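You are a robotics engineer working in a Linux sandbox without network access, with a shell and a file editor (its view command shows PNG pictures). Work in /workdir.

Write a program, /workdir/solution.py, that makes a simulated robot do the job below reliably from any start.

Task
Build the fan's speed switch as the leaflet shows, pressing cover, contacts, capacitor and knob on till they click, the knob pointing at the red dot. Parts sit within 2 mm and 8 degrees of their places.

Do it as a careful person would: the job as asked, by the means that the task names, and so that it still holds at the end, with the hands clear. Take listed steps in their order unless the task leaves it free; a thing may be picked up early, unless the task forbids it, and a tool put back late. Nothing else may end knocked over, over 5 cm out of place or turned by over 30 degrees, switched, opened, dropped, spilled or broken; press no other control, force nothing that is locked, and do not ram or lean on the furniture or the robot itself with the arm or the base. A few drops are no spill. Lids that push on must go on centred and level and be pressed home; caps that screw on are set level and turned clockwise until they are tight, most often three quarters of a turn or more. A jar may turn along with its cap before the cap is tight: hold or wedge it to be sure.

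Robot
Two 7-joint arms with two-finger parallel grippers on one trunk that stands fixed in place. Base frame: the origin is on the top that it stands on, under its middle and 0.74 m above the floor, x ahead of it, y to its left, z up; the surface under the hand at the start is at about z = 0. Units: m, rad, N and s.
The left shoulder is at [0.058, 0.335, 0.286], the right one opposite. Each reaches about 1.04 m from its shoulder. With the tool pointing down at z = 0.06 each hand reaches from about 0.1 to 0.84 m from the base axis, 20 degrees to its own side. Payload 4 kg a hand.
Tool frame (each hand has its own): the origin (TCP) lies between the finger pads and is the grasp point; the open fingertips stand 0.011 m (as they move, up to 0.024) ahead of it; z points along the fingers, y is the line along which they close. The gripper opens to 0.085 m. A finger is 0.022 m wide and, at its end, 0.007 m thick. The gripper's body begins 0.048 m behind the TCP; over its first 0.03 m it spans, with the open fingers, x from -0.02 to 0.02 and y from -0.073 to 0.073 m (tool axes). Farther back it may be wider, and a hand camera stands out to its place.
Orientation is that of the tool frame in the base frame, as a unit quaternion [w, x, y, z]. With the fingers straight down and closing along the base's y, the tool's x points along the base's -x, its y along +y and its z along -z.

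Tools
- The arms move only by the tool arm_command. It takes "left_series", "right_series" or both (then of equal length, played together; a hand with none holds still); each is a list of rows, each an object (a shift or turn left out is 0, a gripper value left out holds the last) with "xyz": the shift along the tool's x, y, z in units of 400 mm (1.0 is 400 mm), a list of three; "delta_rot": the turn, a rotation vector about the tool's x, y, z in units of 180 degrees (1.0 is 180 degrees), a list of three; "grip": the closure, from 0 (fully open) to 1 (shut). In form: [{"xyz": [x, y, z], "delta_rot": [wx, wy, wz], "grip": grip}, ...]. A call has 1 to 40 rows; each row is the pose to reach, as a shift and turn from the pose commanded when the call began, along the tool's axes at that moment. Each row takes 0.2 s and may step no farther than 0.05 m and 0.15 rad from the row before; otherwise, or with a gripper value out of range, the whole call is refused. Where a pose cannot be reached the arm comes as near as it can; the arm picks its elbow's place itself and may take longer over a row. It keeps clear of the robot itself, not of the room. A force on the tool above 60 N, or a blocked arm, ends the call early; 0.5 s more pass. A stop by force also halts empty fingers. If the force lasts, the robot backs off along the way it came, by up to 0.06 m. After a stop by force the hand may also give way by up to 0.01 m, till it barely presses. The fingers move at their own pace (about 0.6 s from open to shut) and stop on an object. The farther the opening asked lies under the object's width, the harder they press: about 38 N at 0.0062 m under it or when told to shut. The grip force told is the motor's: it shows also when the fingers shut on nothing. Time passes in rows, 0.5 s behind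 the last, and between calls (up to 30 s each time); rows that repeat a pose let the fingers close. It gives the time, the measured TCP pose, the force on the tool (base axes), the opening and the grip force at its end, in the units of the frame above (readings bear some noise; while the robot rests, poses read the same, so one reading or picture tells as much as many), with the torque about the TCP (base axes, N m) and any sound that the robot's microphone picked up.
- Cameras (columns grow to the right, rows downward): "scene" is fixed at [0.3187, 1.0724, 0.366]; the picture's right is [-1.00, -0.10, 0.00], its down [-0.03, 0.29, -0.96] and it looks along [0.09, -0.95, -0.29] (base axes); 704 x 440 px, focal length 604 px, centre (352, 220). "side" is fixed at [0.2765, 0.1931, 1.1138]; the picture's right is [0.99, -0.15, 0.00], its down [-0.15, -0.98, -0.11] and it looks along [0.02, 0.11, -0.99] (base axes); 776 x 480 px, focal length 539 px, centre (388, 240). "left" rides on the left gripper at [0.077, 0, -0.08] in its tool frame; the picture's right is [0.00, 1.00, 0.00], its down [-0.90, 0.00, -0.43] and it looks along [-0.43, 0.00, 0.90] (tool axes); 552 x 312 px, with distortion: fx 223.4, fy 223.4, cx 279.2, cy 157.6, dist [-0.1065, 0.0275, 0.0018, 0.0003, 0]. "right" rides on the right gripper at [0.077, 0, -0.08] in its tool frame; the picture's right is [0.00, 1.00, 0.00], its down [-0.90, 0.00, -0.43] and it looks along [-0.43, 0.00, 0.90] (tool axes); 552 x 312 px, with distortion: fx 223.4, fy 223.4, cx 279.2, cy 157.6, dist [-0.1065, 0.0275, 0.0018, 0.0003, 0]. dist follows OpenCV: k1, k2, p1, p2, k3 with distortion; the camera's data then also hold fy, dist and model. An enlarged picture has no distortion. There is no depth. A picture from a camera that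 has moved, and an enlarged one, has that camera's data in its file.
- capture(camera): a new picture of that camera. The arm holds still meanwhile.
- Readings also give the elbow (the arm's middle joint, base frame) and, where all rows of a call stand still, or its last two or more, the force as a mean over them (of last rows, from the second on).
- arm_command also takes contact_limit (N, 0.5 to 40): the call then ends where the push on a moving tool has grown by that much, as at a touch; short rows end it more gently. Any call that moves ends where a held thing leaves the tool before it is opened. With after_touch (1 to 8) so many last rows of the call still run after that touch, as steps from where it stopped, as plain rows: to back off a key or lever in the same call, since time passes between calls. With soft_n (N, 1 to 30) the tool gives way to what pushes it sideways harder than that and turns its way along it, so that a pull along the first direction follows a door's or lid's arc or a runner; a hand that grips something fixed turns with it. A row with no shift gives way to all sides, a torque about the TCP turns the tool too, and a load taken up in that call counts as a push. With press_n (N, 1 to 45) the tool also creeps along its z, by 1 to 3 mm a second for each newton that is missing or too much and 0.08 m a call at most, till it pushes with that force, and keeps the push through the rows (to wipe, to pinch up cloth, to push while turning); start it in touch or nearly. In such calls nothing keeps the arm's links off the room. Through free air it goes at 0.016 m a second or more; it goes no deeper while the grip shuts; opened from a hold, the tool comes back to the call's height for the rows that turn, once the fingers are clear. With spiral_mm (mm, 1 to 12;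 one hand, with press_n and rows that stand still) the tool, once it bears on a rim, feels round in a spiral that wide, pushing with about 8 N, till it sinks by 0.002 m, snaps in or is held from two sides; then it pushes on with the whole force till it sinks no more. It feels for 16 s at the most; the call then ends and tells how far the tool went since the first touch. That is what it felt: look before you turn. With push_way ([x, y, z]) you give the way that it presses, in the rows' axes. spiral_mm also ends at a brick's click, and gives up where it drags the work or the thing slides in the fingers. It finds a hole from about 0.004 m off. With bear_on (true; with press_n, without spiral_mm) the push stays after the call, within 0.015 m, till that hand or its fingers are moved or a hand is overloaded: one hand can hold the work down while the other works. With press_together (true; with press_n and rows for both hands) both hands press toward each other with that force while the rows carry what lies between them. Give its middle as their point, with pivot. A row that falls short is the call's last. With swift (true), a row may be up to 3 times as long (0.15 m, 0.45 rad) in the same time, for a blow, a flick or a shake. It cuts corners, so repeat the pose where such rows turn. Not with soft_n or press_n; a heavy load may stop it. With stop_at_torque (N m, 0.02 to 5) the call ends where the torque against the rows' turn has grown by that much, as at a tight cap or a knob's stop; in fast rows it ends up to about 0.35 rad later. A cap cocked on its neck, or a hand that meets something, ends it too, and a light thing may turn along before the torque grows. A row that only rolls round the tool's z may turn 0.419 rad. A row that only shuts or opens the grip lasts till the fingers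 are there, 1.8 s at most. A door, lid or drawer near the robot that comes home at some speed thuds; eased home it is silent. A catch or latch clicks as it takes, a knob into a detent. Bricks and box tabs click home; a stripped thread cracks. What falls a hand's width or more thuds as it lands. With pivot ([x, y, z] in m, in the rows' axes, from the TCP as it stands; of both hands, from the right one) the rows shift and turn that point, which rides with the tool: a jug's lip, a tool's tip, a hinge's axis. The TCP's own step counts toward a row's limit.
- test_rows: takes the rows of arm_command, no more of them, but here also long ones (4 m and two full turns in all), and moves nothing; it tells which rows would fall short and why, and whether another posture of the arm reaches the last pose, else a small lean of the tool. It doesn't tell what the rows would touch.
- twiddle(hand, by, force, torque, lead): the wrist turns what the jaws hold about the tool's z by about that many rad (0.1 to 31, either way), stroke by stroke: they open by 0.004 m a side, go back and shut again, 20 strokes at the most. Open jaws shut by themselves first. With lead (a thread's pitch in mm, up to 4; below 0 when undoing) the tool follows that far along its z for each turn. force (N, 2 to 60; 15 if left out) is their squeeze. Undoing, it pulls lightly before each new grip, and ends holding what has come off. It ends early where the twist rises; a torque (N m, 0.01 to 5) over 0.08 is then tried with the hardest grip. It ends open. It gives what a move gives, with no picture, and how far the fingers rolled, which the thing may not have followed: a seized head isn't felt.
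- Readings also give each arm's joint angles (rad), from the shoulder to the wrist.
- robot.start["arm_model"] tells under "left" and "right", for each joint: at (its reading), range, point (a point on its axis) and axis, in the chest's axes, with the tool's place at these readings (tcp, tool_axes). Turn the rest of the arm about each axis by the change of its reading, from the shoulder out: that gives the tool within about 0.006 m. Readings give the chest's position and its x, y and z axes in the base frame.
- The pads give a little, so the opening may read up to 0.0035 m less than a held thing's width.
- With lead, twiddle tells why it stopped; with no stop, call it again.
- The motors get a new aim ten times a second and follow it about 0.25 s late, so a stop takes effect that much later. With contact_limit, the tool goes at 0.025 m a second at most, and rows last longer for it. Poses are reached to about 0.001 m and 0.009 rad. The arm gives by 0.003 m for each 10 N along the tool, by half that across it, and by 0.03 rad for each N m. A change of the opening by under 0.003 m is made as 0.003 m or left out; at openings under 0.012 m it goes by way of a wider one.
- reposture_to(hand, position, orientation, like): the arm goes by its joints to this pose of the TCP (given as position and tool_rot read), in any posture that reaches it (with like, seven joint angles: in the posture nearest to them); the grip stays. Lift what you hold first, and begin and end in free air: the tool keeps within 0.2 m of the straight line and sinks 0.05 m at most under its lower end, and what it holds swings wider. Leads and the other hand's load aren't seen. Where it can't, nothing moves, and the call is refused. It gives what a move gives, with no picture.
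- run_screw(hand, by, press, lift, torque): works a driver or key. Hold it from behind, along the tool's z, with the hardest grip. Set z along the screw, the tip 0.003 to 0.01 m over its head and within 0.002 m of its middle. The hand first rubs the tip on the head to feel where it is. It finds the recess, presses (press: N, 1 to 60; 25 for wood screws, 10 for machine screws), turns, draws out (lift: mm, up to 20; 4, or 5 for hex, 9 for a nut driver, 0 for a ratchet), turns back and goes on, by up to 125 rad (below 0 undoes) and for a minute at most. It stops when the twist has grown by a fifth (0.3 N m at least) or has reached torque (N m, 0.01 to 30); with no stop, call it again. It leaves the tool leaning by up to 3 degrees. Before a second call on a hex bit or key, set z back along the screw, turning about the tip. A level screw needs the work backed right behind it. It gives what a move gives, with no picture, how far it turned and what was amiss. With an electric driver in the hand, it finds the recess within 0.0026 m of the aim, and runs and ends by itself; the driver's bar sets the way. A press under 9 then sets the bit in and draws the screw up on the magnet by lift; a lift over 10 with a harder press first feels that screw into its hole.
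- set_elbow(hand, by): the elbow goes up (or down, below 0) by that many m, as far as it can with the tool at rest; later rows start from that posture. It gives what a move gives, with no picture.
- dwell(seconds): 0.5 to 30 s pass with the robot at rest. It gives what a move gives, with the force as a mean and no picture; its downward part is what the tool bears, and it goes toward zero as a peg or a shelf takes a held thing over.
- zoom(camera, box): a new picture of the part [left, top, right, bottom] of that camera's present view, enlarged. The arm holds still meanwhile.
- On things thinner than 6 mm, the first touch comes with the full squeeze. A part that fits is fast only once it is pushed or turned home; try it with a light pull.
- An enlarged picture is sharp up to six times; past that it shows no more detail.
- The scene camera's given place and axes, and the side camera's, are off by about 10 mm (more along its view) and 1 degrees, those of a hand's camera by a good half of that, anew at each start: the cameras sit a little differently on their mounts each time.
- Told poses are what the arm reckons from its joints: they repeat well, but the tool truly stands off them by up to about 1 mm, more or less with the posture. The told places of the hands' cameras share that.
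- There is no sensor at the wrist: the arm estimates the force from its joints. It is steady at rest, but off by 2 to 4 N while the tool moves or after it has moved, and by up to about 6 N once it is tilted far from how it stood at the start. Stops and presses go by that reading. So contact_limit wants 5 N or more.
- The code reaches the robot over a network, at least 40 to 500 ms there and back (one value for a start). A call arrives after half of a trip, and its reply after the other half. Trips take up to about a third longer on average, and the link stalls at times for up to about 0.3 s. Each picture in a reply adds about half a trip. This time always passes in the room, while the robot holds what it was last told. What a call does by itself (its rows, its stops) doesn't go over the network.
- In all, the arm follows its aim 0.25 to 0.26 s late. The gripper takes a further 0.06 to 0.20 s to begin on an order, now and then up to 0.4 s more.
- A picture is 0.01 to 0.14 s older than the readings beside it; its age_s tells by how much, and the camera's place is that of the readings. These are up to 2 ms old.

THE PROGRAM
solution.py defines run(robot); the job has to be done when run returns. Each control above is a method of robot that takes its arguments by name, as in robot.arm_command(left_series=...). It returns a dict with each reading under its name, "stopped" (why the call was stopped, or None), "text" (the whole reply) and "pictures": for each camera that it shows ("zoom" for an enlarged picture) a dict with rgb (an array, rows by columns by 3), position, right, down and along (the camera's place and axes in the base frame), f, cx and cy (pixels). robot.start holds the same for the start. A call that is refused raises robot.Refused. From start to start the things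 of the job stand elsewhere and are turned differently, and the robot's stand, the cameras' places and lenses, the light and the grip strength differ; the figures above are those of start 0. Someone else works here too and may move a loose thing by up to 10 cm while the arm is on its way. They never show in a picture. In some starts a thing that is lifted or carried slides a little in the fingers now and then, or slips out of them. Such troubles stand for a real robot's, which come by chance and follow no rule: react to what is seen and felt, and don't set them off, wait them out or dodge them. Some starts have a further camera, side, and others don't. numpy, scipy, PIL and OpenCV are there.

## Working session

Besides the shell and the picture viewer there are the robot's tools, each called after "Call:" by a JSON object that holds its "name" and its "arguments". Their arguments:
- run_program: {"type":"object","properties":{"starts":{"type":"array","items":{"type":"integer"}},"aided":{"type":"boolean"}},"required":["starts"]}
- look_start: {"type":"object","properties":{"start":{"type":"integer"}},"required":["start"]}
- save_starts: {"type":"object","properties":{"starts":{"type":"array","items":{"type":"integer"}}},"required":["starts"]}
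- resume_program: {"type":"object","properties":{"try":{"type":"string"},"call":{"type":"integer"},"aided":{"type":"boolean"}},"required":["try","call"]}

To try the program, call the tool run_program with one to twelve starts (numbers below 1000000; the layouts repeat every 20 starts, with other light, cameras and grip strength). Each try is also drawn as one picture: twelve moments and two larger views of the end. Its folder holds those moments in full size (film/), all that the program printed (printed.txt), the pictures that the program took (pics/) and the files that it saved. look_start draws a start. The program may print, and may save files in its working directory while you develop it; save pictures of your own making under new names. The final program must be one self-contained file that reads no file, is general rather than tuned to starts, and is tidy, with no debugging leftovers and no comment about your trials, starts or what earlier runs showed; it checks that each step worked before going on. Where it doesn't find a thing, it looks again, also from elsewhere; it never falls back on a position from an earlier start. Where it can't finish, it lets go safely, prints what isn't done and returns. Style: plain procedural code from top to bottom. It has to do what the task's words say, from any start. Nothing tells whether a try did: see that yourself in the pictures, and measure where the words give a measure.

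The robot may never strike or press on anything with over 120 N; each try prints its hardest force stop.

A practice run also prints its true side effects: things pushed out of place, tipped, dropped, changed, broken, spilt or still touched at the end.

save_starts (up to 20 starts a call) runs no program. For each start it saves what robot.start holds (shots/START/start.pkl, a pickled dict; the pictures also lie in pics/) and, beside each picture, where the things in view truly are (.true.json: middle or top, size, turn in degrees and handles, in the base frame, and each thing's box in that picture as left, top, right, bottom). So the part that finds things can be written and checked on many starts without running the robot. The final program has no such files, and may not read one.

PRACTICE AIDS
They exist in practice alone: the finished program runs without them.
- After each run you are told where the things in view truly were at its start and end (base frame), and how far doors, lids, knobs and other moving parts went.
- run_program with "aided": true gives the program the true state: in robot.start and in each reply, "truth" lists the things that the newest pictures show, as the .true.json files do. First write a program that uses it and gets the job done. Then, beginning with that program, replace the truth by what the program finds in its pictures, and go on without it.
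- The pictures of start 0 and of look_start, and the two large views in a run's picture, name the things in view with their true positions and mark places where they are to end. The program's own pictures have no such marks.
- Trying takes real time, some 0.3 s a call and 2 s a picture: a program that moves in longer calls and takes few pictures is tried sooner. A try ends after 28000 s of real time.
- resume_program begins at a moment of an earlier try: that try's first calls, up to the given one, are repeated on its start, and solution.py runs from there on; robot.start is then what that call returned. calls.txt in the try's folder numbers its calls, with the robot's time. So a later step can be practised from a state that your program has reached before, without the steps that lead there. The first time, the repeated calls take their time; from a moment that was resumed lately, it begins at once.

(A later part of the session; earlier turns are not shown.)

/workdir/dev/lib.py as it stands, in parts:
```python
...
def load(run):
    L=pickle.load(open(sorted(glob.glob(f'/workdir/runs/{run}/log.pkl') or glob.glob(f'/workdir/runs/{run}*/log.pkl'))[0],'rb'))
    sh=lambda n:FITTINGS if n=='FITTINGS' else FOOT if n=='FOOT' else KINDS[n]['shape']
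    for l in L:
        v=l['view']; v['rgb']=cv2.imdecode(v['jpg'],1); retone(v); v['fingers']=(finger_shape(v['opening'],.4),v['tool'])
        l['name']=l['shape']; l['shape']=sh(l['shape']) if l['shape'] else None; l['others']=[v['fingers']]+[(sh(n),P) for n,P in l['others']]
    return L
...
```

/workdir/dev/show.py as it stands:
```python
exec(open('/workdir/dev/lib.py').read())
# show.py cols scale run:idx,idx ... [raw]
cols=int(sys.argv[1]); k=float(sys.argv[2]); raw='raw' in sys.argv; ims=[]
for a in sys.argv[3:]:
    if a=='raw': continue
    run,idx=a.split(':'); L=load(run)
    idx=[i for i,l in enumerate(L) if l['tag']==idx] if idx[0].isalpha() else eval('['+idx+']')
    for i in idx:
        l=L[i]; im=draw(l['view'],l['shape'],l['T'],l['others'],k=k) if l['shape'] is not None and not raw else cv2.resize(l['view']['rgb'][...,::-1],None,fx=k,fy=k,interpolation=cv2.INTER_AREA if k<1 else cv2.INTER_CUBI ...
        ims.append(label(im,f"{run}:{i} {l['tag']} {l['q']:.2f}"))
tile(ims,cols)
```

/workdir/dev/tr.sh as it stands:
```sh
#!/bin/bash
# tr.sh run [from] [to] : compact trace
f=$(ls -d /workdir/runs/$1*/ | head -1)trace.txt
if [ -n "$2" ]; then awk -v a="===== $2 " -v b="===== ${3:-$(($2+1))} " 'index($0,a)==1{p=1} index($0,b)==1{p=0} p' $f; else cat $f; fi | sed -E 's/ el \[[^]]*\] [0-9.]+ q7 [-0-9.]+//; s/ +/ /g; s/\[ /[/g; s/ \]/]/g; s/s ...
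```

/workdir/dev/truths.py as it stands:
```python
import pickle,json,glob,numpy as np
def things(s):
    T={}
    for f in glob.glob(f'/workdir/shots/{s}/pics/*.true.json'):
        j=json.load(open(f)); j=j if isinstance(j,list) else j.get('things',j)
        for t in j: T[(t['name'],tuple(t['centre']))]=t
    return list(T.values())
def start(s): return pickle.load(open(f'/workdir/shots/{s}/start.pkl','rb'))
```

```bash
cd /workdir; dev/tr.sh 023_start47 0 2 | cut -c1-260; grep "odd truth" runs/023_start47/trace.txt
```

```text
===== 0 latch bar t 33.7 call 25
 send l go_over 8 gap 0.0850 to [587.3 308. 170.] err [0.3 1.1 -0.2] F [-1.3, -1.0, 1.0] op 0.0851 t 37.0
 send l go_over 4 to [522.3 383. 170.] err [-0.1 -0.5 -0.8] F [-0.3, 0.1, 1.1] op 0.0851 t 39.4
 mosaic#5 [552.3 383. 4.2]
 parts [('blue key', [562.6, 405.0, 4.2], 43, 0.81), ('red key', [530.4, 375.2, 4.2], 44, 0.81), ('yellow key', [498.2, 345.5, 4.2], 42, 0.79), ('spring', [488.4, 421.1, 4.2], 0, 0.76), ('spring', [456.0, 391.2, 4.2], 0, 0.76), ('spring', [520.7, 450.9, 4.2], 
 odd truth []
 choose pick_up left cost 1.0 gap 14 lean [-0. -0.] rolls [0.75 1.2] 4.7s
 send l pick_up 10 gap 0.0144 to [544.5 363.9 145.4] err [0.1 -0.1 -0.] F [-0.9, 1.2, 1.1] op 0.014 t 49.3
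 send l pick_up 10 gap 0.0144 to [566.7 345.1 121.4] err [0.6 0.3 0.5] F [-1.8, 2.5, 0.9] op 0.014 t 52.0
 set_elbow 0.09999999999999998 [0.166, 0.663, 0.321, 1.574, -0.244, 0.942, 0.527] [0.3181, 0.2929, 0.6159] None 53.3
 send l pick_up 9 gap 0.0144 to [586.3 328.4 100.] err [-0.8 -0.4 -0.8] F [-1.3, 0.1, 1.5] op 0.014 t 55.8
 set_elbow 0.09999999999999998 [0.106, 0.721, 0.18, 1.515, -0.152, 0.92, -0.625] [0.3381, 0.306, 0.6011] None 57.6
 locate#6 sight_part latch bar q 0.59 d [-6.2 0.1 -0. 0. -0. -2.8] 0.1s
 send l pick_up 18 cl10 to [590.9 332.5 34.5] err [0.2 0.5 0.1] F [-2.7, 0.0, 3.3] op 0.014 t 62.2
 locate#7 sight_part latch bar q 0.66 d [-3. -0.2 -0. 0. -0. -0.5] 0.1s
 send l pick_up 2 gap 0.0000 to [590.9 332.5 34.5] err [0.3 0.3 0.5] F [-2.5, 1.4, 3.3] op 0.0024 t 63.9
 send l hover 13 to [381.7 216.8 105.6] err [-0.6 -0.2 0.6] F [0.7, 1.1, -1.4] op 0.0024 t 67.3
 locate#8 sight_foot FITTINGS q 0.77 d [0.5 0.1 -0.3 0. 0. 0.1] 0.1s
 send l hover 12 cl10 to [381.4 216.4 63.1] err [0.6 0. -0.5] F [1.6, -1.1, 2.2] op 0.0024 t 70.8
 locate#9 sight_held latch bar q 0.63 d [-0.9 0. -0. 5.7 -0.3 -5.8] 0.0s
 locate#10 sight_held latch bar q 0.75 d [-7.1 -0.2 -0.6 1.4 361.6 -7.1] 0.1s
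 hold [1.8 -0.2 3.5] [-2.8 -38.4 6.6] TRUE [3.4 0.1 0.2] 0
 locate#11 sight_foot FITTINGS q 0.74 d [0.2 -0. -0.2 -0.1 0. -0.1] 0.1s
 send l set_in 6 cl10 to [379.5 213.7 57.5] err [0.4 -0.1 -0.7] F [-1.5, 0.2, 0.8] op 0.0024 t 73.5
 out [-0.1 0.3 -0.4 -2. -1. -5.] True False
 out [-0.1 0.3 -0.4 -2. -1. -5.] True False
 send l let_go 2 gap 0.0084 to [379.5 213.7 57.5] err [0.5 -0.2 -0.7] F [-1.4, -1.1, 0.5] op 0.008 t 74.6
 send l lift_clear 6 to [379.5 213.7 100.] err [0.5 0.5 -0.6] F [-2.2, 1.7, -0.8] op 0.008 t 76.5
 locate#12 sits_right latch bar q 0.70 d [-0. 0. 0. -7.7 -11.8 0.2] 0.0s
 sits True TRUE [-1.1 0.3 10.5] [0.024, 0.044] 2
===== 1 spring t 76.5 call 55
 choose pick_up left cost 3.0 gap 24 lean [0. 0.] rolls [-0.21 1.07] 0.5s
 send l pick_up 10 gap 0.0240 to [488.4 421.1 100.] err [0.2 0. 0.4] F [-1.3, 0.1, 0.3] op 0.0241 t 80.2
 locate#13 sight_part spring q 0.65 d [-0.4 0.8 -0. 0. -0. 59.5] 0.1s
 send l pick_up 17 cl10 to [488.8 420.2 32.7] err [0. 0.2 -0.5] F [-0.9, -1.2, 2.3] op 0.0241 t 84.7
 locate#14 sight_part spring q 0.59 d [0.2 0.2 0.1 0. 0. -0.4] 0.1s
 send l pick_up 2 gap 0.0000 to [488.8 420.2 32.7] err [0.1 0.2 -0.3] F [-1.1, -1.1, 2.4] op 0.0123 t 86.6
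 send l hover 13 to [390.2 263.9 102.1] err [0.5 -0.5 -0.] F [-0.9, 0.6, 0.0] op 0.0123 t 89.9
 locate#15 sight_foot FITTINGS q 0.79 d [0. -0.2 -0.2 0. 0. -0.2] 0.1s
 send l hover 7 cl10 to [390. 264. 82.1] err [0.1 -0.5 -0.4] F [-0.8, -0.2, 1.4] op 0.0123 t 92.4
 locate#16 sight_held spring q 0.57 d [0.5 0.4 -0. -2.4 0.1 0.4] 0.0s
 locate#17 sight_held spring q 0.57 d [-3.6 -0. 2.7 1. 449.4 -0.2] 0.1s
 hold [-0.5 0.4 0.] [2.4 0.1 -0.4] TRUE [-1.5 0.1 0.3] 0
 locate#18 sight_foot FITTINGS q 0.78 d [0.2 -0.2 -0. 0. 0.2 0.6] 0.1s
 send l set_in 16 cl10 to [389.7 264.6 51.4] err [0.1 -0.6 1.] F [-1.2, -0.9, 3.9] op 0.0123 t 97.1
 out [0.5 0.6 1.3 3. -2.4 -2.9] True False
 out [0.5 0.6 1.3 3. -2.4 -2.9] True False
 send l let_go 2 gap 0.0163 to [389.7 264.6 51.4] err [0.4 -0.5 -0.3] F [-1.5, 0.0, 1.3] op 0.0164 t 98.4
 send l lift_clear 6 to [389.7 264.6 100.] err [0.5 -0.1 0.1] F [-0.2, 0.1, -0.4] op 0.0164 t 100.4
 locate#19 sits_right spring q 0.77 d [-0. 0.1 -0.1 7.3 -8.3 -0.9] 0.0s
 sits True TRUE [0.9 0.1 7.8] [0.024, 0.037] 0
  odd truth []
  odd truth [('latch bar', [0.521, 0.139, 0.003], [-0.004, 0.01], 14.0, 106)]
```

View /workdir/runs/023_start47/film.png

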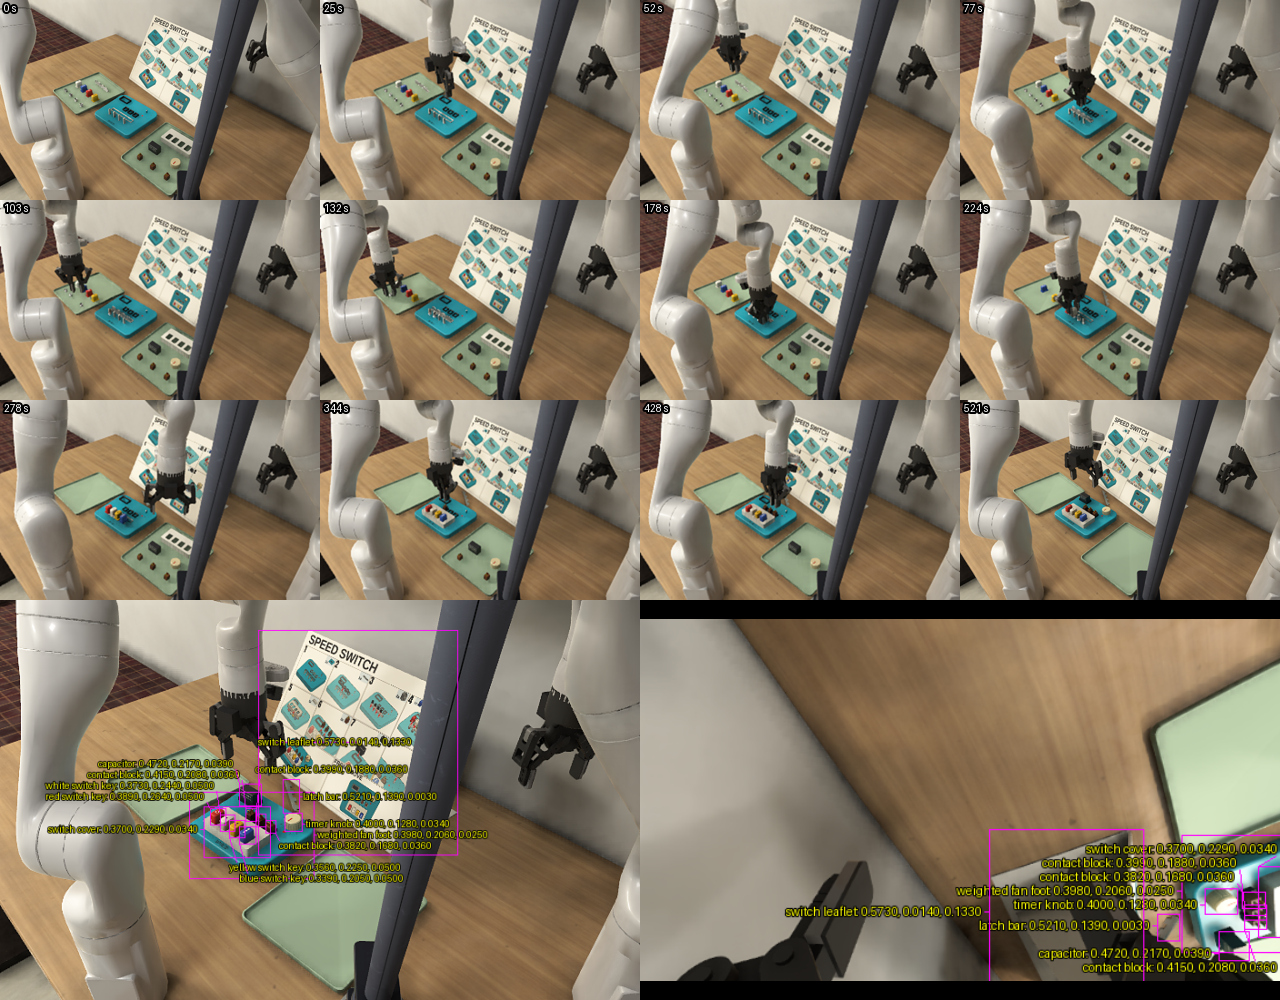

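```bash
cd /workdir; python - <<'E'
exec(open('/workdir/dev/lib.py').read())
L=load('023_start47'); last=None
for i,l in enumerate(L):
    t=[(t['centre'],t['yaw'],t['tilt']) for t in l['truth'] or [] if 'latch' in t['name']]
    if t and t!=last: print(i,l['tag'],l['name'],t); last=t
E
grep -h "parts " runs/023_start47/trace.txt | head -1 | cut -c250-600; python dev/show.py 2 1.3 023_start47:6,7,9,10,12
```

```text
0 search_foot FOOT [([0.595, 0.337, 0.012], -137.0, 0)]
8 sight_foot FITTINGS [([0.385, 0.221, 0.083], -130.0, 1)]
9 sight_held latch bar [([0.386, 0.221, 0.04], -130.0, 0)]
12 sits_right latch bar [([0.384, 0.219, 0.034], -130.0, 2)]
26 sits_right spring [([0.384, 0.219, 0.034], -129.0, 2)]
33 sits_right spring [([0.384, 0.22, 0.034], -130.0, 2)]
40 sits_right spring [([0.521, 0.139, 0.003], 14.0, 106)]
50.9, 4.2], 0, 0.73), ('white key', [594.8, 434.8, 4.3], 42, 0.7), ('spring', [553.1, 480.4, 4.2], 0, 0.67), ('latch bar', [586.3, 328.4, 4.2], 43, 0.46)] 4.9s
```

View /workdir/dev/m.png

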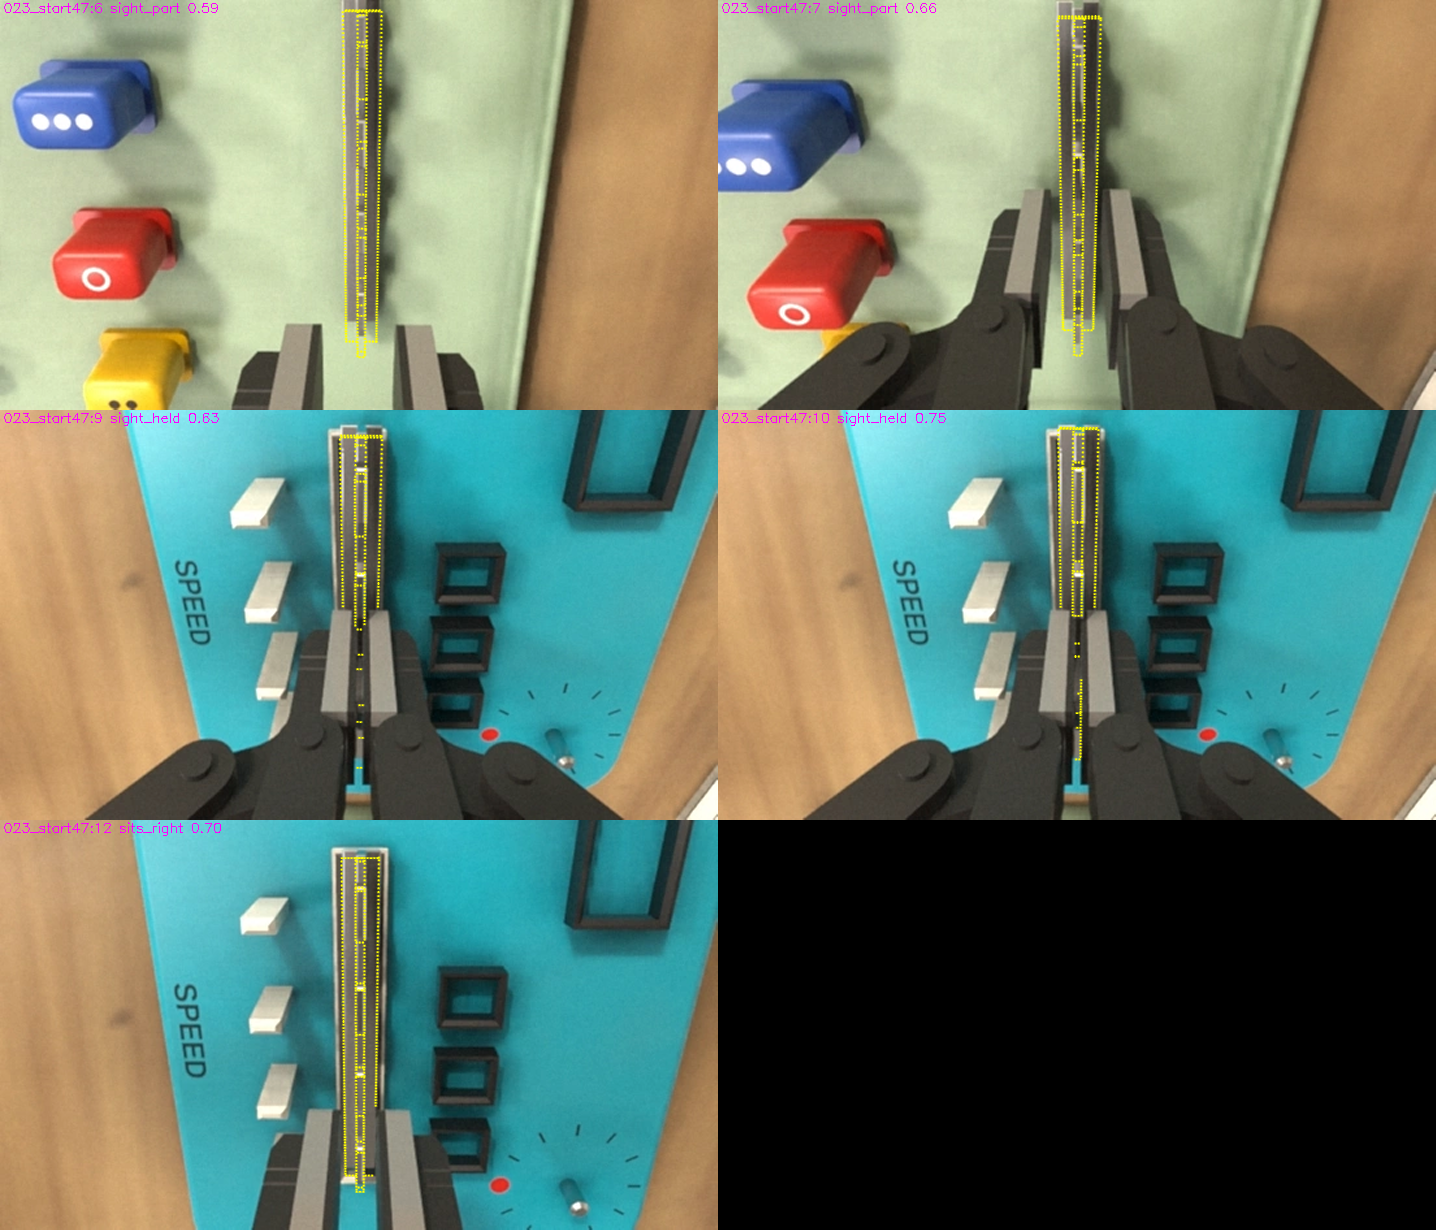

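```bash
cd /workdir; dev/tr.sh 023_start81 4 5 | head -42| cut -c1-250; python - <<'E'
exec(open('/workdir/dev/lib.py').read())
L=load('023_start81'); last=None
for i,l in enumerate(L[:60]):
    t=[(t['centre'],t['tilt']) for t in l['truth'] or [] if 'spring' in t['name'] and t['centre'][1]<0]
    if t and t!=last and l['tag']!='sight_foot': print(i,l['tag'],l['name'],t); last=t
E
```

```text
===== 4 spring t 226.5 call 133
 send l go_over 4 gap 0.0850 to [191.2 -98.2 170.] err [0.2 0.2 0.5] F [-0.7, -1.6, -1.8] op 0.0851 t 229.2
 mosaic#45 [191.2 -68.2 23.7]
 parts [] 0.5s
 odd truth [('key spring', [0.186, -0.075, 0.03], [0.022, 0.038], 168.0, 90), ('key spring', [0.191, -0.067, 0.042], [0.035, 0.049], -131.0, 5)]
 send l go_over 10 gap 0.0850 to [245.2 -329.4 170.] err [-0.1 0.1 -0.6] F [0.2, 0.3, -1.7] op 0.0851 t 235.7
 send l go_over 2 to [265.2 -324.4 170.] err [-0.1 -0.2 -0.3] F [-0.8, -0.7, -1.6] op 0.0851 t 237.9
 mosaic#46 [235.2 -324.4 4.2]
 parts [('cover', [299.7, -325.9, 4.0], -90, 0.97), ('contact', [167.7, -382.2, 4.2], 89, 0.86), ('contact', [167.7, -326.3, 4.2], 91, 0.8), ('contact', [167.6, -270.3, 4.2], 89, 0.77), ('capacitor', [223.6, -282.1, 4.1], 90, 0.77), ('knob', [224.4, 
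 odd truth [('key spring', [0.186, -0.075, 0.03], [0.022, 0.038], 168.0, 90), ('key spring', [0.191, -0.067, 0.042], [0.035, 0.049], -131.0, 5)]
 send l go_over 12 gap 0.0850 to [262.3 -26.4 170.] err [-1.1 -0. 0.3] F [0.6, -2.1, -0.8] op 0.0851 t 247.4
 send l go_over 11 gap 0.0850 to [260.3 184.7 170.] err [-0.5 -0.1 0.2] F [0.0, -0.5, 0.2] op 0.0851 t 250.5
 send l go_over 2 to [260.3 179.7 170.] err [-0.2 0.3 0.3] F [0.4, 0.3, -0.9] op 0.0851 t 252.8
 mosaic#47 [230.3 149.7 4.2]
 parts [('white key', [216.2, 220.4, 4.2], 92, 0.89), ('blue key', [217.8, 176.5, 4.2], 92, 0.87), ('red key', [219.4, 132.7, 4.2], 92, 0.86), ('yellow key', [221.0, 88.9, 4.2], 92, 0.83)] 1.2s
 odd truth [('key spring', [0.186, -0.075, 0.03], [0.022, 0.038], 168.0, 90), ('key spring', [0.191, -0.067, 0.042], [0.035, 0.049], -131.0, 5)]
 send l go_over 14 gap 0.0850 to [262.6 -58.1 170.] err [-0.7 -0.5 -0.2] F [-0.2, 0.0, -0.8] op 0.0851 t 261.6
 send l go_over 13 gap 0.0850 to [265.2 -324.4 170.] err [-0.6 0.1 0.] F [0.3, -0.1, -1.0] op 0.0851 t 265.0
 send l go_over 2 to [270.2 -324.4 170.] err [-0.2 0. -0.1] F [1.0, -0.1, -1.4] op 0.0851 t 267.2
 mosaic#48 [240.2 -324.4 4.2]
 parts [('cover', [299.8, -326.1, 4.0], -90, 0.93), ('contact', [167.8, -382.3, 4.2], 89, 0.83), ('contact', [167.8, -270.6, 4.2], 88, 0.76), ('knob', [224.3, -370.2, 4.2], -87, 0.75), ('contact', [167.8, -326.4, 4.2], 89, 0.75), ('capacitor', [223.8
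 odd truth [('key spring', [0.186, -0.075, 0.03], [0.022, 0.038], 168.0, 90), ('key spring', [0.191, -0.067, 0.042], [0.035, 0.049], -131.0, 5)]
 send l go_over 12 gap 0.0850 to [250.5 -184.2 170.] err [-0.8 0.3 -0.1] F [0.2, -1.4, 0.2] op 0.0851 t 276.4
 send l go_over 11 gap 0.0850 to [233. -59.3 170.] err [-0.6 0.4 0.4] F [0.8, -1.0, -0.2] op 0.0851 t 279.4
 set_elbow 0.09999999999999998 [1.407, 0.436, 0.358, 1.798, -0.187, 0.939, -2.543] [0.095, 0.1539, 0.6659] None 281.1
 mosaic#49 [233. -89.3 0.]
 parts [] 0.7s
 odd truth [('key spring', [0.186, -0.075, 0.03], [0.022, 0.038], 168.0, 90), ('key spring', [0.191, -0.067, 0.042], [0.035, 0.049], -131.0, 5)]
 send l go_over 14 gap 0.0850 to [250.4 21.4 170.2] err [0.1 0.1 -0.1] F [-0.3, -1.3, 0.0] op 0.0851 t 288.2
 send l go_over 13 gap 0.0850 to [267.4 98. 170.] err [0.2 -0. 0.] F [-0.2, -1.7, -0.7] op 0.0851 t 291.6
 mosaic#50 [267.4 128. 0.]
 parts [('red key', [219.3, 131.5, 4.1], 92, 0.92), ('blue key', [217.8, 175.2, 4.1], 92, 0.89), ('yellow key', [220.7, 87.9, 4.2], 92, 0.87), ('white key', [216.2, 218.9, 4.2], 92, 0.83)] 1.2s
 odd truth [('key spring', [0.186, -0.075, 0.03], [0.022, 0.038], 168.0, 90), ('key spring', [0.191, -0.067, 0.042], [0.035, 0.049], -131.0, 5)]
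 unreachable left go_over [([139, -307, 170], -60, [0.0, 0.0])] row 5, 6 (row 5: the arm would meet the robot's body; short by 0.068 m and 0.367 rad; no clear po
 send l go_over 12 gap 0.0850 to [229.2 -109.9 170.] err [-0.9 -0.1 -0.7] F [-0.8, -0.3, -1.0] op 0.0851 t 299.2
 send l go_over 11 gap 0.0850 to [198.6 -276.5 170.] err [-0.3 0.2 -0.3] F [-0.3, 0.1, -0.9] op 0.0851 t 302.3
 mosaic#51 [198.6 -306.5 0.]
 parts [('cover', [299.9, -325.0, 4.1], -90, 0.91), ('capacitor', [223.8, -281.6, 4.1], 90, 0.84), ('contact', [168.1, -381.9, 4.2], 92, 0.81), ('contact', [167.9, -325.8, 4.2], 92, 0.75), ('contact', [167.6, -269.7, 4.2], 88, 0.74), ('knob', [224.2,
 odd truth [('key spring', [0.186, -0.075, 0.03], [0.022, 0.038], 168.0, 90), ('key spring', [0.191, -0.067, 0.042], [0.035, 0.049], -131.0, 5)]
 send l go_over 14 gap 0.0850 to [242.1 -27.3 170.] err [-0.2 0. 0.1] F [-0.3, -1.8, -0.2] op 0.0851 t 312.6
 send l go_over 13 gap 0.0850 to [298.7 295.6 170.] err [0.1 0.5 0.3] F [0.0, -1.7, -1.1] op 0.0851 t 316.3
 mosaic#52 [298.7 325.6 0.]
16 sight_held spring [([0.196, -0.04, 0.061], 0)]
19 sits_right spring [([0.196, -0.041, 0.031], 0)]
23 sight_held spring [([0.192, -0.066, 0.061], 0), ([0.196, -0.041, 0.031], 0)]
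26 sits_right spring [([0.186, -0.075, 0.03], 90), ([0.196, -0.041, 0.031], 0)]
34 sight_held spring [([0.186, -0.075, 0.03], 90), ([0.196, -0.041, 0.031], 0), ([0.191, -0.067, 0.061], 0)]
37 sits_right spring [([0.186, -0.075, 0.03], 90), ([0.196, -0.041, 0.031], 0), ([0.191, -0.067, 0.042], 5)]
41 sight_held spring [([0.186, -0.075, 0.03], 90), ([0.196, -0.041, 0.031], 0), ([0.191, -0.067, 0.042], 5), ([0.186, -0.093, 0.061], 0)]
44 sits_right spring [([0.186, -0.075, 0.03], 90), ([0.196, -0.041, 0.031], 0), ([0.191, -0.067, 0.042], 5), ([0.186, -0.093, 0.031], 0)]
```

```bash
cd /workdir; dev/tr.sh 023_start81 2 3 | head -34| cut -c1-330; python dev/show.py 3 1.0 023_start81:23,25,26,28,34,37
```

```text
===== 2 spring t 125.1 call 73
 choose pick_up left cost 6.7 gap 24 lean [0.29 0.16] rolls [-0.1 -0.4] 0.6s
 send l pick_up 9 gap 0.0240 to [158.3 211.4 100.] err [-0.1 0.3 0.4] F [1.3, -0.2, -2.6] op 0.0237 t 128.8
 locate#20 sight_part spring q 0.65 d [0.6 0.4 -0. -0. 0. -61.4] 0.1s
 send l pick_up 17 cl10 to [158.5 210.8 33.7] err [0.2 0.3 0.3] F [1.7, -1.0, -1.7] op 0.0237 t 133.7
 locate#21 sight_part spring q 0.61 d [-0.1 -0.5 0.1 0.1 -0. 58.5] 0.1s
 send l pick_up 2 gap 0.0000 to [158.5 210.8 33.7] err [0.3 0.1 0.4] F [1.7, -1.1, -1.8] op 0.0129 t 135.9
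 send l hover 8 to [165.5 146.7 104.] err [-0.1 -0.5 -0.1] F [0.5, 0.3, -1.5] op 0.0129 t 138.4
 send l hover 8 to [189.7 -75.7 104.] err [0.3 -0.2 -0.5] F [0.5, -0.7, -1.5] op 0.0129 t 140.8
 locate#22 sight_foot FITTINGS q 0.86 d [-0.1 0. -0. 0. -0.6 -1.2] 0.1s
 send l hover 7 cl10 to [189.8 -75.5 84.8] err [0.2 -0.2 -0.5] F [0.1, -1.5, -0.1] op 0.0129 t 143.7
 locate#23 sight_held spring q 0.55 d [-0. 0.4 -0. 12.6 -0.3 -0.8] 0.0s
 locate#24 sight_held spring q 0.62 d [-0.5 -0. -5.1 -2.4 -443.9 -1.3] 0.1s
 hold [-5.4 0. 5.] [-2.2 43.9 1.5] TRUE [-1.8 -0.2 0.7] 0
 locate#25 sight_foot FITTINGS q 0.86 d [-0.2 -0.1 -0.1 -0.1 -0.7 0.3] 0.1s
 send l set_in 16 cl10 to [188.2 -83.4 56.3] err [-1.6 -4.3 15.4] F [0.6, -0.7, -2.4] op 0.0126 ["TOUCH row 12] t 148.3
 out [4.7 -0.9 15.6 -1.3 -5.2 1.4] True False
 out [4.7 -0.9 15.6 -1.3 -5.2 1.4] True False
 send l let_go 2 gap 0.0166 to [188.2 -83.4 71.7] err [-1.6 -4.3 -0.2] F [0.5, -0.7, -2.4] op 0.0163 t 149.8
 send l lift_clear 4 to [188.2 -83.4 100.] err [-1.5 -4.2 -0.5] F [0.7, -1.4, -0.6] op 0.0163 t 151.5
 locate#26 sits_right spring q 0.25 d [0. -0. -0.1 3.4 -0.9 0.9] 0.0s
 sits False TRUE [8.2 -3.7 6.1] [0.022, 0.038] 90
 send l go_over 13 gap 0.0850 to [188.7 -64.7 109.2] err [0.1 -0.4 0.5] F [0.8, -2.8, -1.9] op 0.0851 t 156.6
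 send l go_over 13 gap 0.0850 to [191.2 -37.7 120.] err [0. 0.3 0.2] F [0.7, -0.9, -1.8] op 0.0851 t 160.0
 set_elbow 0.09999999999999998 [1.644, 0.487, 0.578, 1.986, -0.375, 0.773, -1.897] [0.0517, 0.1299, 0.656] None 161.7
 locate#27 sight_foot FITTINGS q 0.87 d [0.6 -0. -0.3 0. 0.1 -0.7] 0.1s
 locate#28 sits_right spring q 0.23 d [-0. -0. -0.2 8. -3.3 -2.1] 0.0s
 sits False TRUE [7.6 -3.7 6.4] [0.022, 0.038] 90
 send l go_over 6 gap 0.0850 to [221.1 -38.2 120.] err [-0.3 0.1 -0.1] F [-0.4, -0.6, -1.4] op 0.0851 t 165.4
 set_elbow 0.09999999999999998 [1.302, 0.468, 0.201, 1.939, -0.133, 0.745, -2.594] [0.1162, 0.1469, 0.661] None 167.5
 locate#29 sight_foot FITTINGS q 0.88 d [-0. 0.2 0.1 -0.1 0.2 0.4] 0.1s
 locate#30 sits_right spring q 0.27 d [0. 0.1 0. -22.6 0.6 0.8] 0.0s
 sits False TRUE [7.6 -3.9 6.3] [0.022, 0.038] 90
!!! TROUBLE do_step the spring is not in its place
```

View /workdir/dev/m.png

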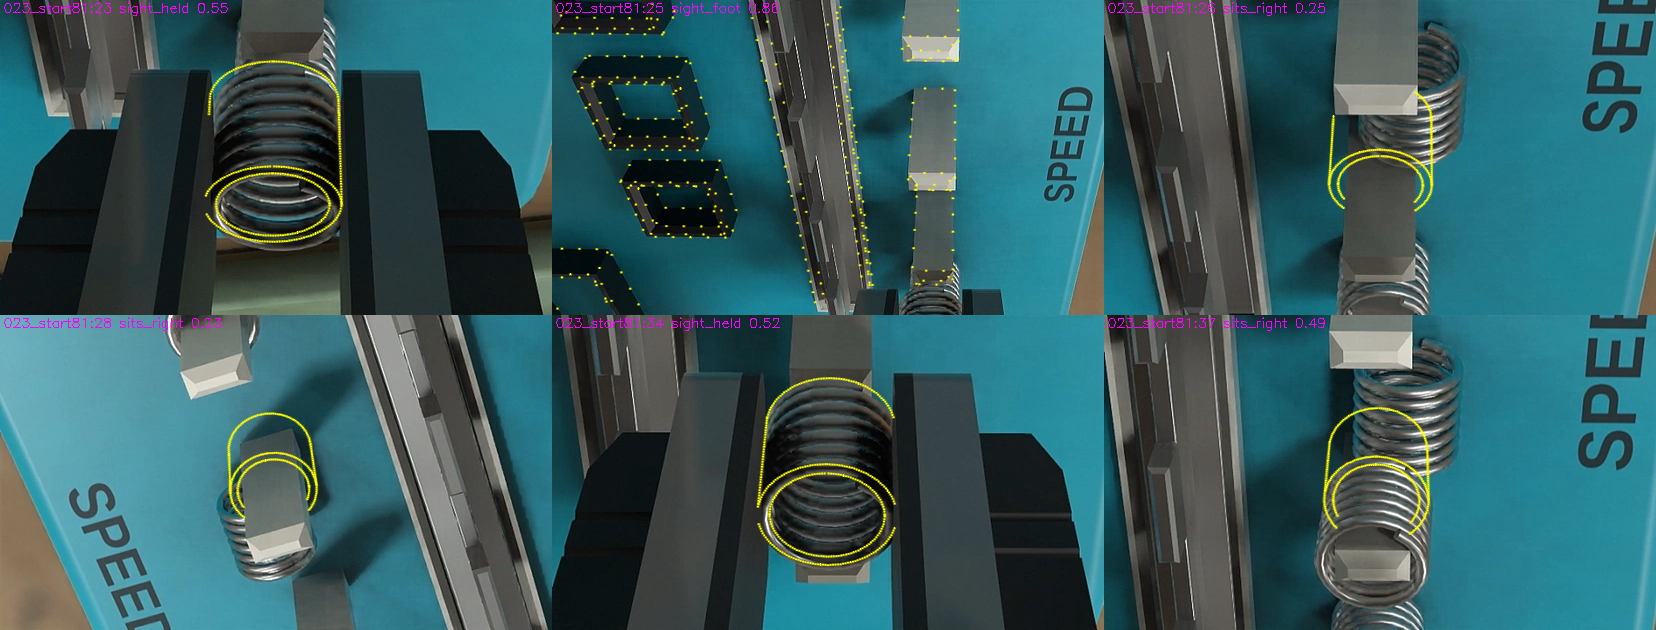

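```bash
cd /workdir; wc -l src/*.py; cat src/p10_base.py src/p20_mesh.py src/p30_parts.py
```

```text
   74 src/p10_base.py
   54 src/p20_mesh.py
   89 src/p30_parts.py
  135 src/p40_fit.py
   58 src/p45_search.py
   84 src/p47_colour.py
  271 src/p50_arm.py
   79 src/p55_cameras.py
   91 src/p60_room.py
  141 src/p70_foot.py
   77 src/p75_find.py
   72 src/p80_loose.py
  107 src/p85_pick.py
  129 src/p90_fit.py
   71 src/p95_run.py
 1532 total
"""Builds the fan's speed switch: latch bar, springs, keys, cover, contacts, capacitor, knob.

Parts are found by fitting the edges of simple 3D shapes to the hand cameras' pictures. Each part is
measured again in the fingers, together with the fan foot, before it is set in its place.
Poses are 4x4 matrices in metres; shapes are drawn in millimetres, with the origin under their middle.
"""
import cv2
import numpy as np
from scipy.optimize import least_squares
from scipy.spatial.transform import Rotation

MM = 0.001
UP = np.array([0.0, 0.0, 1.0])


# ---------------------------------------------------------------- poses

def wrap(angle):
    return (angle + np.pi) % (2 * np.pi) - np.pi


def unit(v):
    return v / np.maximum(np.linalg.norm(v, axis=-1, keepdims=True), 1e-12)


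def pose(position=(0, 0, 0), rotation=np.eye(3)):
    T = np.eye(4)
    T[:3, :3], T[:3, 3] = rotation, position
    return T


def turn(vector):
    return Rotation.from_rotvec(vector).as_matrix()


def turn_of(rotation):
    return Rotation.from_matrix(rotation[:3, :3]).as_rotvec()


def upright(x, y, z, yaw):
    return pose((x, y, z), turn((0, 0, yaw)))


def yaw_of(T):
    return np.arctan2(T[1, 0] - T[0, 1], T[0, 0] + T[1, 1])


def inverse(T):
    return pose(-T[:3, :3].T @ T[:3, 3], T[:3, :3].T)


def apply(T, points):
    return np.asarray(points) @ T[:3, :3].T + T[:3, 3]


def shifted(T, shift):
    return pose(T[:3, 3] + shift, T[:3, :3])


def raised(T, height):
    return shifted(T, height * UP)


def nudged(T, step):
    """T moved by a shift and a turn (six numbers) in its own axes."""
    return T @ pose(step[:3], turn(step[3:]))


def difference(A, B):
    """The six numbers that nudge A onto B."""
    D = inverse(A) @ B
    return np.r_[D[:3, 3], turn_of(D)]


# ---------------------------------------------------------------- shapes

def oblong(width, depth, z, radius=0.0, x=0.0, y=0.0, slope=0.0):
    """A level (or sloping) rectangle, with round corners if a radius is given."""
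    points = []
    for corner, (sx, sy) in enumerate(((1, 1), (-1, 1), (-1, -1), (1, -1))):
        for a in np.pi / 2 * (corner + np.linspace(0, 1, 5 if radius else 1)):
            v = sy * (depth / 2 - radius) + radius * np.sin(a)
            points.append((x + sx * (width / 2 - radius) + radius * np.cos(a), y + v, z + slope * v))
    return np.array(points)


def circle(radius, z, x=0.0, y=0.0, corners=32):
    a = np.arange(corners) * 2 * np.pi / corners
    return np.stack([x + radius * np.cos(a), y + radius * np.sin(a), np.full(corners, z)], 1)


def solid(*rings, sharp=0.6):
    """The closed surface through a stack of rings: its triangles, and its edges with their faces' normals."""
    a = np.array(rings) * MM
    b = np.roll(a, -1, axis=1)
    sides = unit(np.cross(b[1:] - a[:-1], a[1:] - b[:-1]))
    caps = [np.broadcast_to(sign * unit(np.cross(a[i], b[i]).sum(0)), a[:1].shape) for i, sign in ((0, -1), (-1, 1))]
    faces = np.concatenate([caps[0], sides, caps[1]])
    edges = np.concatenate([np.stack([a, b], 2), np.stack([a[:-1], a[1:]], 2)]).reshape(-1, 2, 3)
    normals = np.concatenate([np.stack([faces[:-1], faces[1:]], 2),
                              np.stack([sides, np.roll(sides, 1, axis=1)], 2)]).reshape(-1, 2, 3)
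    hubs = np.broadcast_to(a.mean(1, keepdims=True), a.shape)
    triangles = np.concatenate([np.stack([a[:-1], b[:-1], b[1:]], 2), np.stack([a[:-1], b[1:], a[1:]], 2),
                                np.stack([hubs[:1], b[:1], a[:1]], 2), np.stack([hubs[-1:], a[-1:], b[-1:]], 2)])
    creases = 0.6 * ((normals[:, 0] * normals[:, 1]).sum(1) < np.cos(sharp))
    return {'triangles': triangles.reshape(-1, 3, 3), 'edges': edges, 'normals': normals, 'creases': creases}


def box(width, depth, bottom, top, x=0.0, y=0.0):
    return solid(oblong(width, depth, bottom, x=x, y=y), oblong(width, depth, top, x=x, y=y))


def marking(outline):
    """An outline drawn on a face that looks up."""
    a = np.array(outline) * MM
    return {'triangles': np.zeros((0, 3, 3)), 'edges': np.stack([a, np.roll(a, -1, axis=0)], 1),
            'normals': np.tile(UP, (len(a), 2, 1)), 'creases': np.ones(len(a))}


def joined(*pieces):
    return {key: np.concatenate([piece[key] for piece in pieces]) for key in pieces[0]}




def moved(shape, T):
    return {**shape, 'triangles': apply(T, shape['triangles']), 'edges': apply(T, shape['edges']),
            'normals': shape['normals'] @ T[:3, :3].T}
def socket(width, depth, x, y, height, wall, lead):
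    rims = ((wall, 0), (wall, height), (lead, height), (0, height - 1.25), (0, 0))
    return solid(*[oblong(width + 2 * out, depth + 2 * out, DECK + z, x=x, y=y) for out, z in rims])


def foot_fittings():
    """What stands on the fan foot: posts, latch channel, sockets, the knob's shaft and its dial."""
    posts = [solid(oblong(4, 8, DECK, x=x, y=POST_Y), oblong(4, 8, POST_TOP - 1.4, x=x, y=POST_Y),
                   oblong(1.2, 5.2, POST_TOP, x=x, y=POST_Y)) for x in POST_X]
    contacts = [socket(12.5, 14.5, x, 11, 7, 2.3, 1.3) for x in POST_X[1:]]
    shaft = solid(*[circle(r, z, *DIAL, corners=16) for r, z in ((3, DECK), (3, 35.7), (1.8, 36.9))])
    ticks = [marking(oblong(4.5, 0.9, DECK, x=23) @ turn((0, 0, k * np.pi / 6)).T + (*DIAL, 0)) for k in range(12)]
    return joined(*posts, socket(104.6, 10.6, 0, -21, 4, 2.1, 2.1), *contacts, socket(38.6, 20.6, -56, 49, 8, 2.5, 1.3),
                  shaft, *ticks)


def foot_outline():
    outline = oblong(188, 161, DECK, 21)
    outline[:, 0] *= 1 + outline[:, 1] / 2100
    return marking(outline)


def key_shape(dots):
    rims = ((0, 3), (0.1, 22.4), (0.5, 23.9), (1.6, 25), (3.1, 25.4))
    body = solid(*[oblong(15.9 - 2 * inset, 25.1 - 2 * inset, z, 4.9 - inset) for inset, z in rims], sharp=0.7)
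    marks = [circle(1.85, 25.4, y=5.2 * (i - (dots - 1) / 2), corners=16) for i in range(dots)]
    marks = marks or [circle(3.6, 25.4, corners=16), circle(2.55, 25.4, corners=16)]
    return joined(solid(oblong(20, 29, 0, 3), oblong(20, 29, 3, 3)), body, *map(marking, marks))


def finger_reach(opening):
    """How far the fingertips stand ahead of the TCP."""
    return np.sqrt(0.0575 ** 2 - (opening / 2 - 0.0055) ** 2) - 0.033


def finger_shape(opening, grown=0.0):
    tip, gap = finger_reach(opening) / MM, opening / MM / 2
    pieces = []
    for side in (-1, 1):
        pad = ((22, 37.3), (22, 4), (19.6, 1.2), (14, 0))
        pieces.append(solid(*[oblong(w + 2 * grown, 6.6 + 2 * grown, tip - z + grown, y=side * (gap + 3.3))
                              for w, z in pad]))
        back = ((14, 22, 70), (14, 12, 32), (12, 7.2, 26), (12, 7.1, 8.4), (12, 4.9, 4.8))
        pieces.append(solid(*[oblong(w + 2 * grown, t + 2 * grown, tip - z + grown, y=side * (gap + 6.6 + t / 2))
                              for w, t, z in back]))
    return joined(*pieces)


DECK, POST_TOP, POST_X, POST_Y, DIAL = 24.0, 50.0, (-39, -13, 13, 39), -45.0, (58.0, 51.0)
TRAY_FLOOR, TRAY_DISTANCE = 4.2 * MM, 0.24
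ON_GROUND = (3 * MM, 3 * MM, 0.3 * MM, 0.001, 0.001, 0.05)
COLOURS = {'teal': (189, 14, 0.45, 1), 'green': (108, 52, 0.09, 0.4)}
TINTS = {'green': (0, 0), 'grey': (0.11, 0.1), 'cream': (0.16, -0.05), 'wood': (0.31, -0.12), 'brown': (0.45, -0.2),
         'red': (0.9, 0), 'yellow': (0.32, -0.8), 'blue': (-0.15, 0.55), 'teal': (-0.7, 0.2)}
FRONT_AND_BACK, SIDES, ALL_ROUND = (0, np.pi), (np.pi / 2, -np.pi / 2), np.arange(12) * np.pi / 6
PITCHES = np.arange(-5, 6) * 0.11
FITTINGS = foot_fittings()
FOOT = joined(FITTINGS, foot_outline())

# size: of the part; grips: the tool's headings at which it can be held, and width: its width there;
# tip: height of the fingertips over its underside; period: the turn after which it looks the same.
KINDS = {
    'latch bar': dict(tints='grey dark', size=(104, 10, 16), grips=FRONT_AND_BACK, width=2.4, tip=6.0, period=np.pi, shape=joined(
        box(104, 10, 0, 2), box(104, 2.3, 2, 10.2), *[box(13, 2.3, 10.2, 15.9, x=x) for x in POST_X])),
    'spring': dict(tints='grey dark', size=(12, 12, 13), grips=FRONT_AND_BACK, width=12, tip=4.0, period=0, shape=solid(
        circle(6.05, 0.8), circle(6.05, 12), circle(5, 12), circle(5, 0.8))),
    'cover': dict(tints='grey', size=(120, 57, 20), grips=FRONT_AND_BACK, width=57, tip=9.5, period=2 * np.pi, shape=joined(
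        solid(oblong(120, 57, 0, 4), oblong(120, 57, 19.8, 4)),
        *[marking(oblong(17.2, 26.2, 19.8, 4, x=x, y=-8)) for x in POST_X])),
    'contact': dict(tints='brown yellow', size=(12, 14, 24), grips=SIDES, width=12, tip=10.0, period=np.pi, shape=joined(
        box(12, 14, 0, 15.6), box(7, 0.9, 15.6, 23.5, y=3.5), box(7, 0.9, 15.6, 23.5, y=-3.5))),
    'capacitor': dict(tints='grey dark', size=(38, 20, 29), grips=FRONT_AND_BACK, width=20, tip=13.0, period=np.pi, shape=box(38.1, 20.1, 0, 27.8)),
    'knob': dict(tints='cream glare', size=(32, 32, 19), grips=ALL_ROUND, width=31.5, tip=5.0, period=2 * np.pi, shape=joined(
        solid(circle(15.7, 0), circle(15.6, 17.2), circle(14.05, 18.7), sharp=0.5),
        marking(oblong(2.7, 12, 18.7, y=-7)))),
}
KEYS = ('red key', 'white key', 'yellow key', 'blue key')
KINDS.update({name: dict(tints=tint, size=(20, 29, 25), grips=FRONT_AND_BACK, width=25, tip=10.0, period=np.pi, shape=key_shape(dots))
              for dots, (name, tint) in enumerate(zip(KEYS, ('red', 'grey', 'yellow', 'blue')))})

# The leaflet's steps. place: on the foot; entry: the height over it at which the part meets its guide, and guided: at
# which it can be let go; release: how far the fingers have room to open; thumbs: their gap for pressing it home.
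STEPS = [dict(kind='latch bar', place=(0, -21, DECK), entry=4, guided=2.2, release=6),
         *[dict(kind='spring', place=(x, POST_Y, DECK), entry=26, guided=18, release=4) for x in POST_X],
         *[dict(kind=name, place=(x, POST_Y, DECK + 13), entry=13, guided=5, release=6) for name, x in zip(KEYS, POST_X)],
         dict(kind='cover', place=(0, -37, DECK), entry=38, guided=5, release=6, thumbs=47),
         *[dict(kind='contact', place=(x, 11, DECK), entry=7, guided=4.3, release=3.2, thumbs=0) for x in POST_X[1:]],
         dict(kind='capacitor', place=(-56, 49, DECK), entry=8, guided=7, release=6, thumbs=0),
         dict(kind='knob', place=(*DIAL, DECK), entry=13, guided=6, release=6, thumbs=0)]
```

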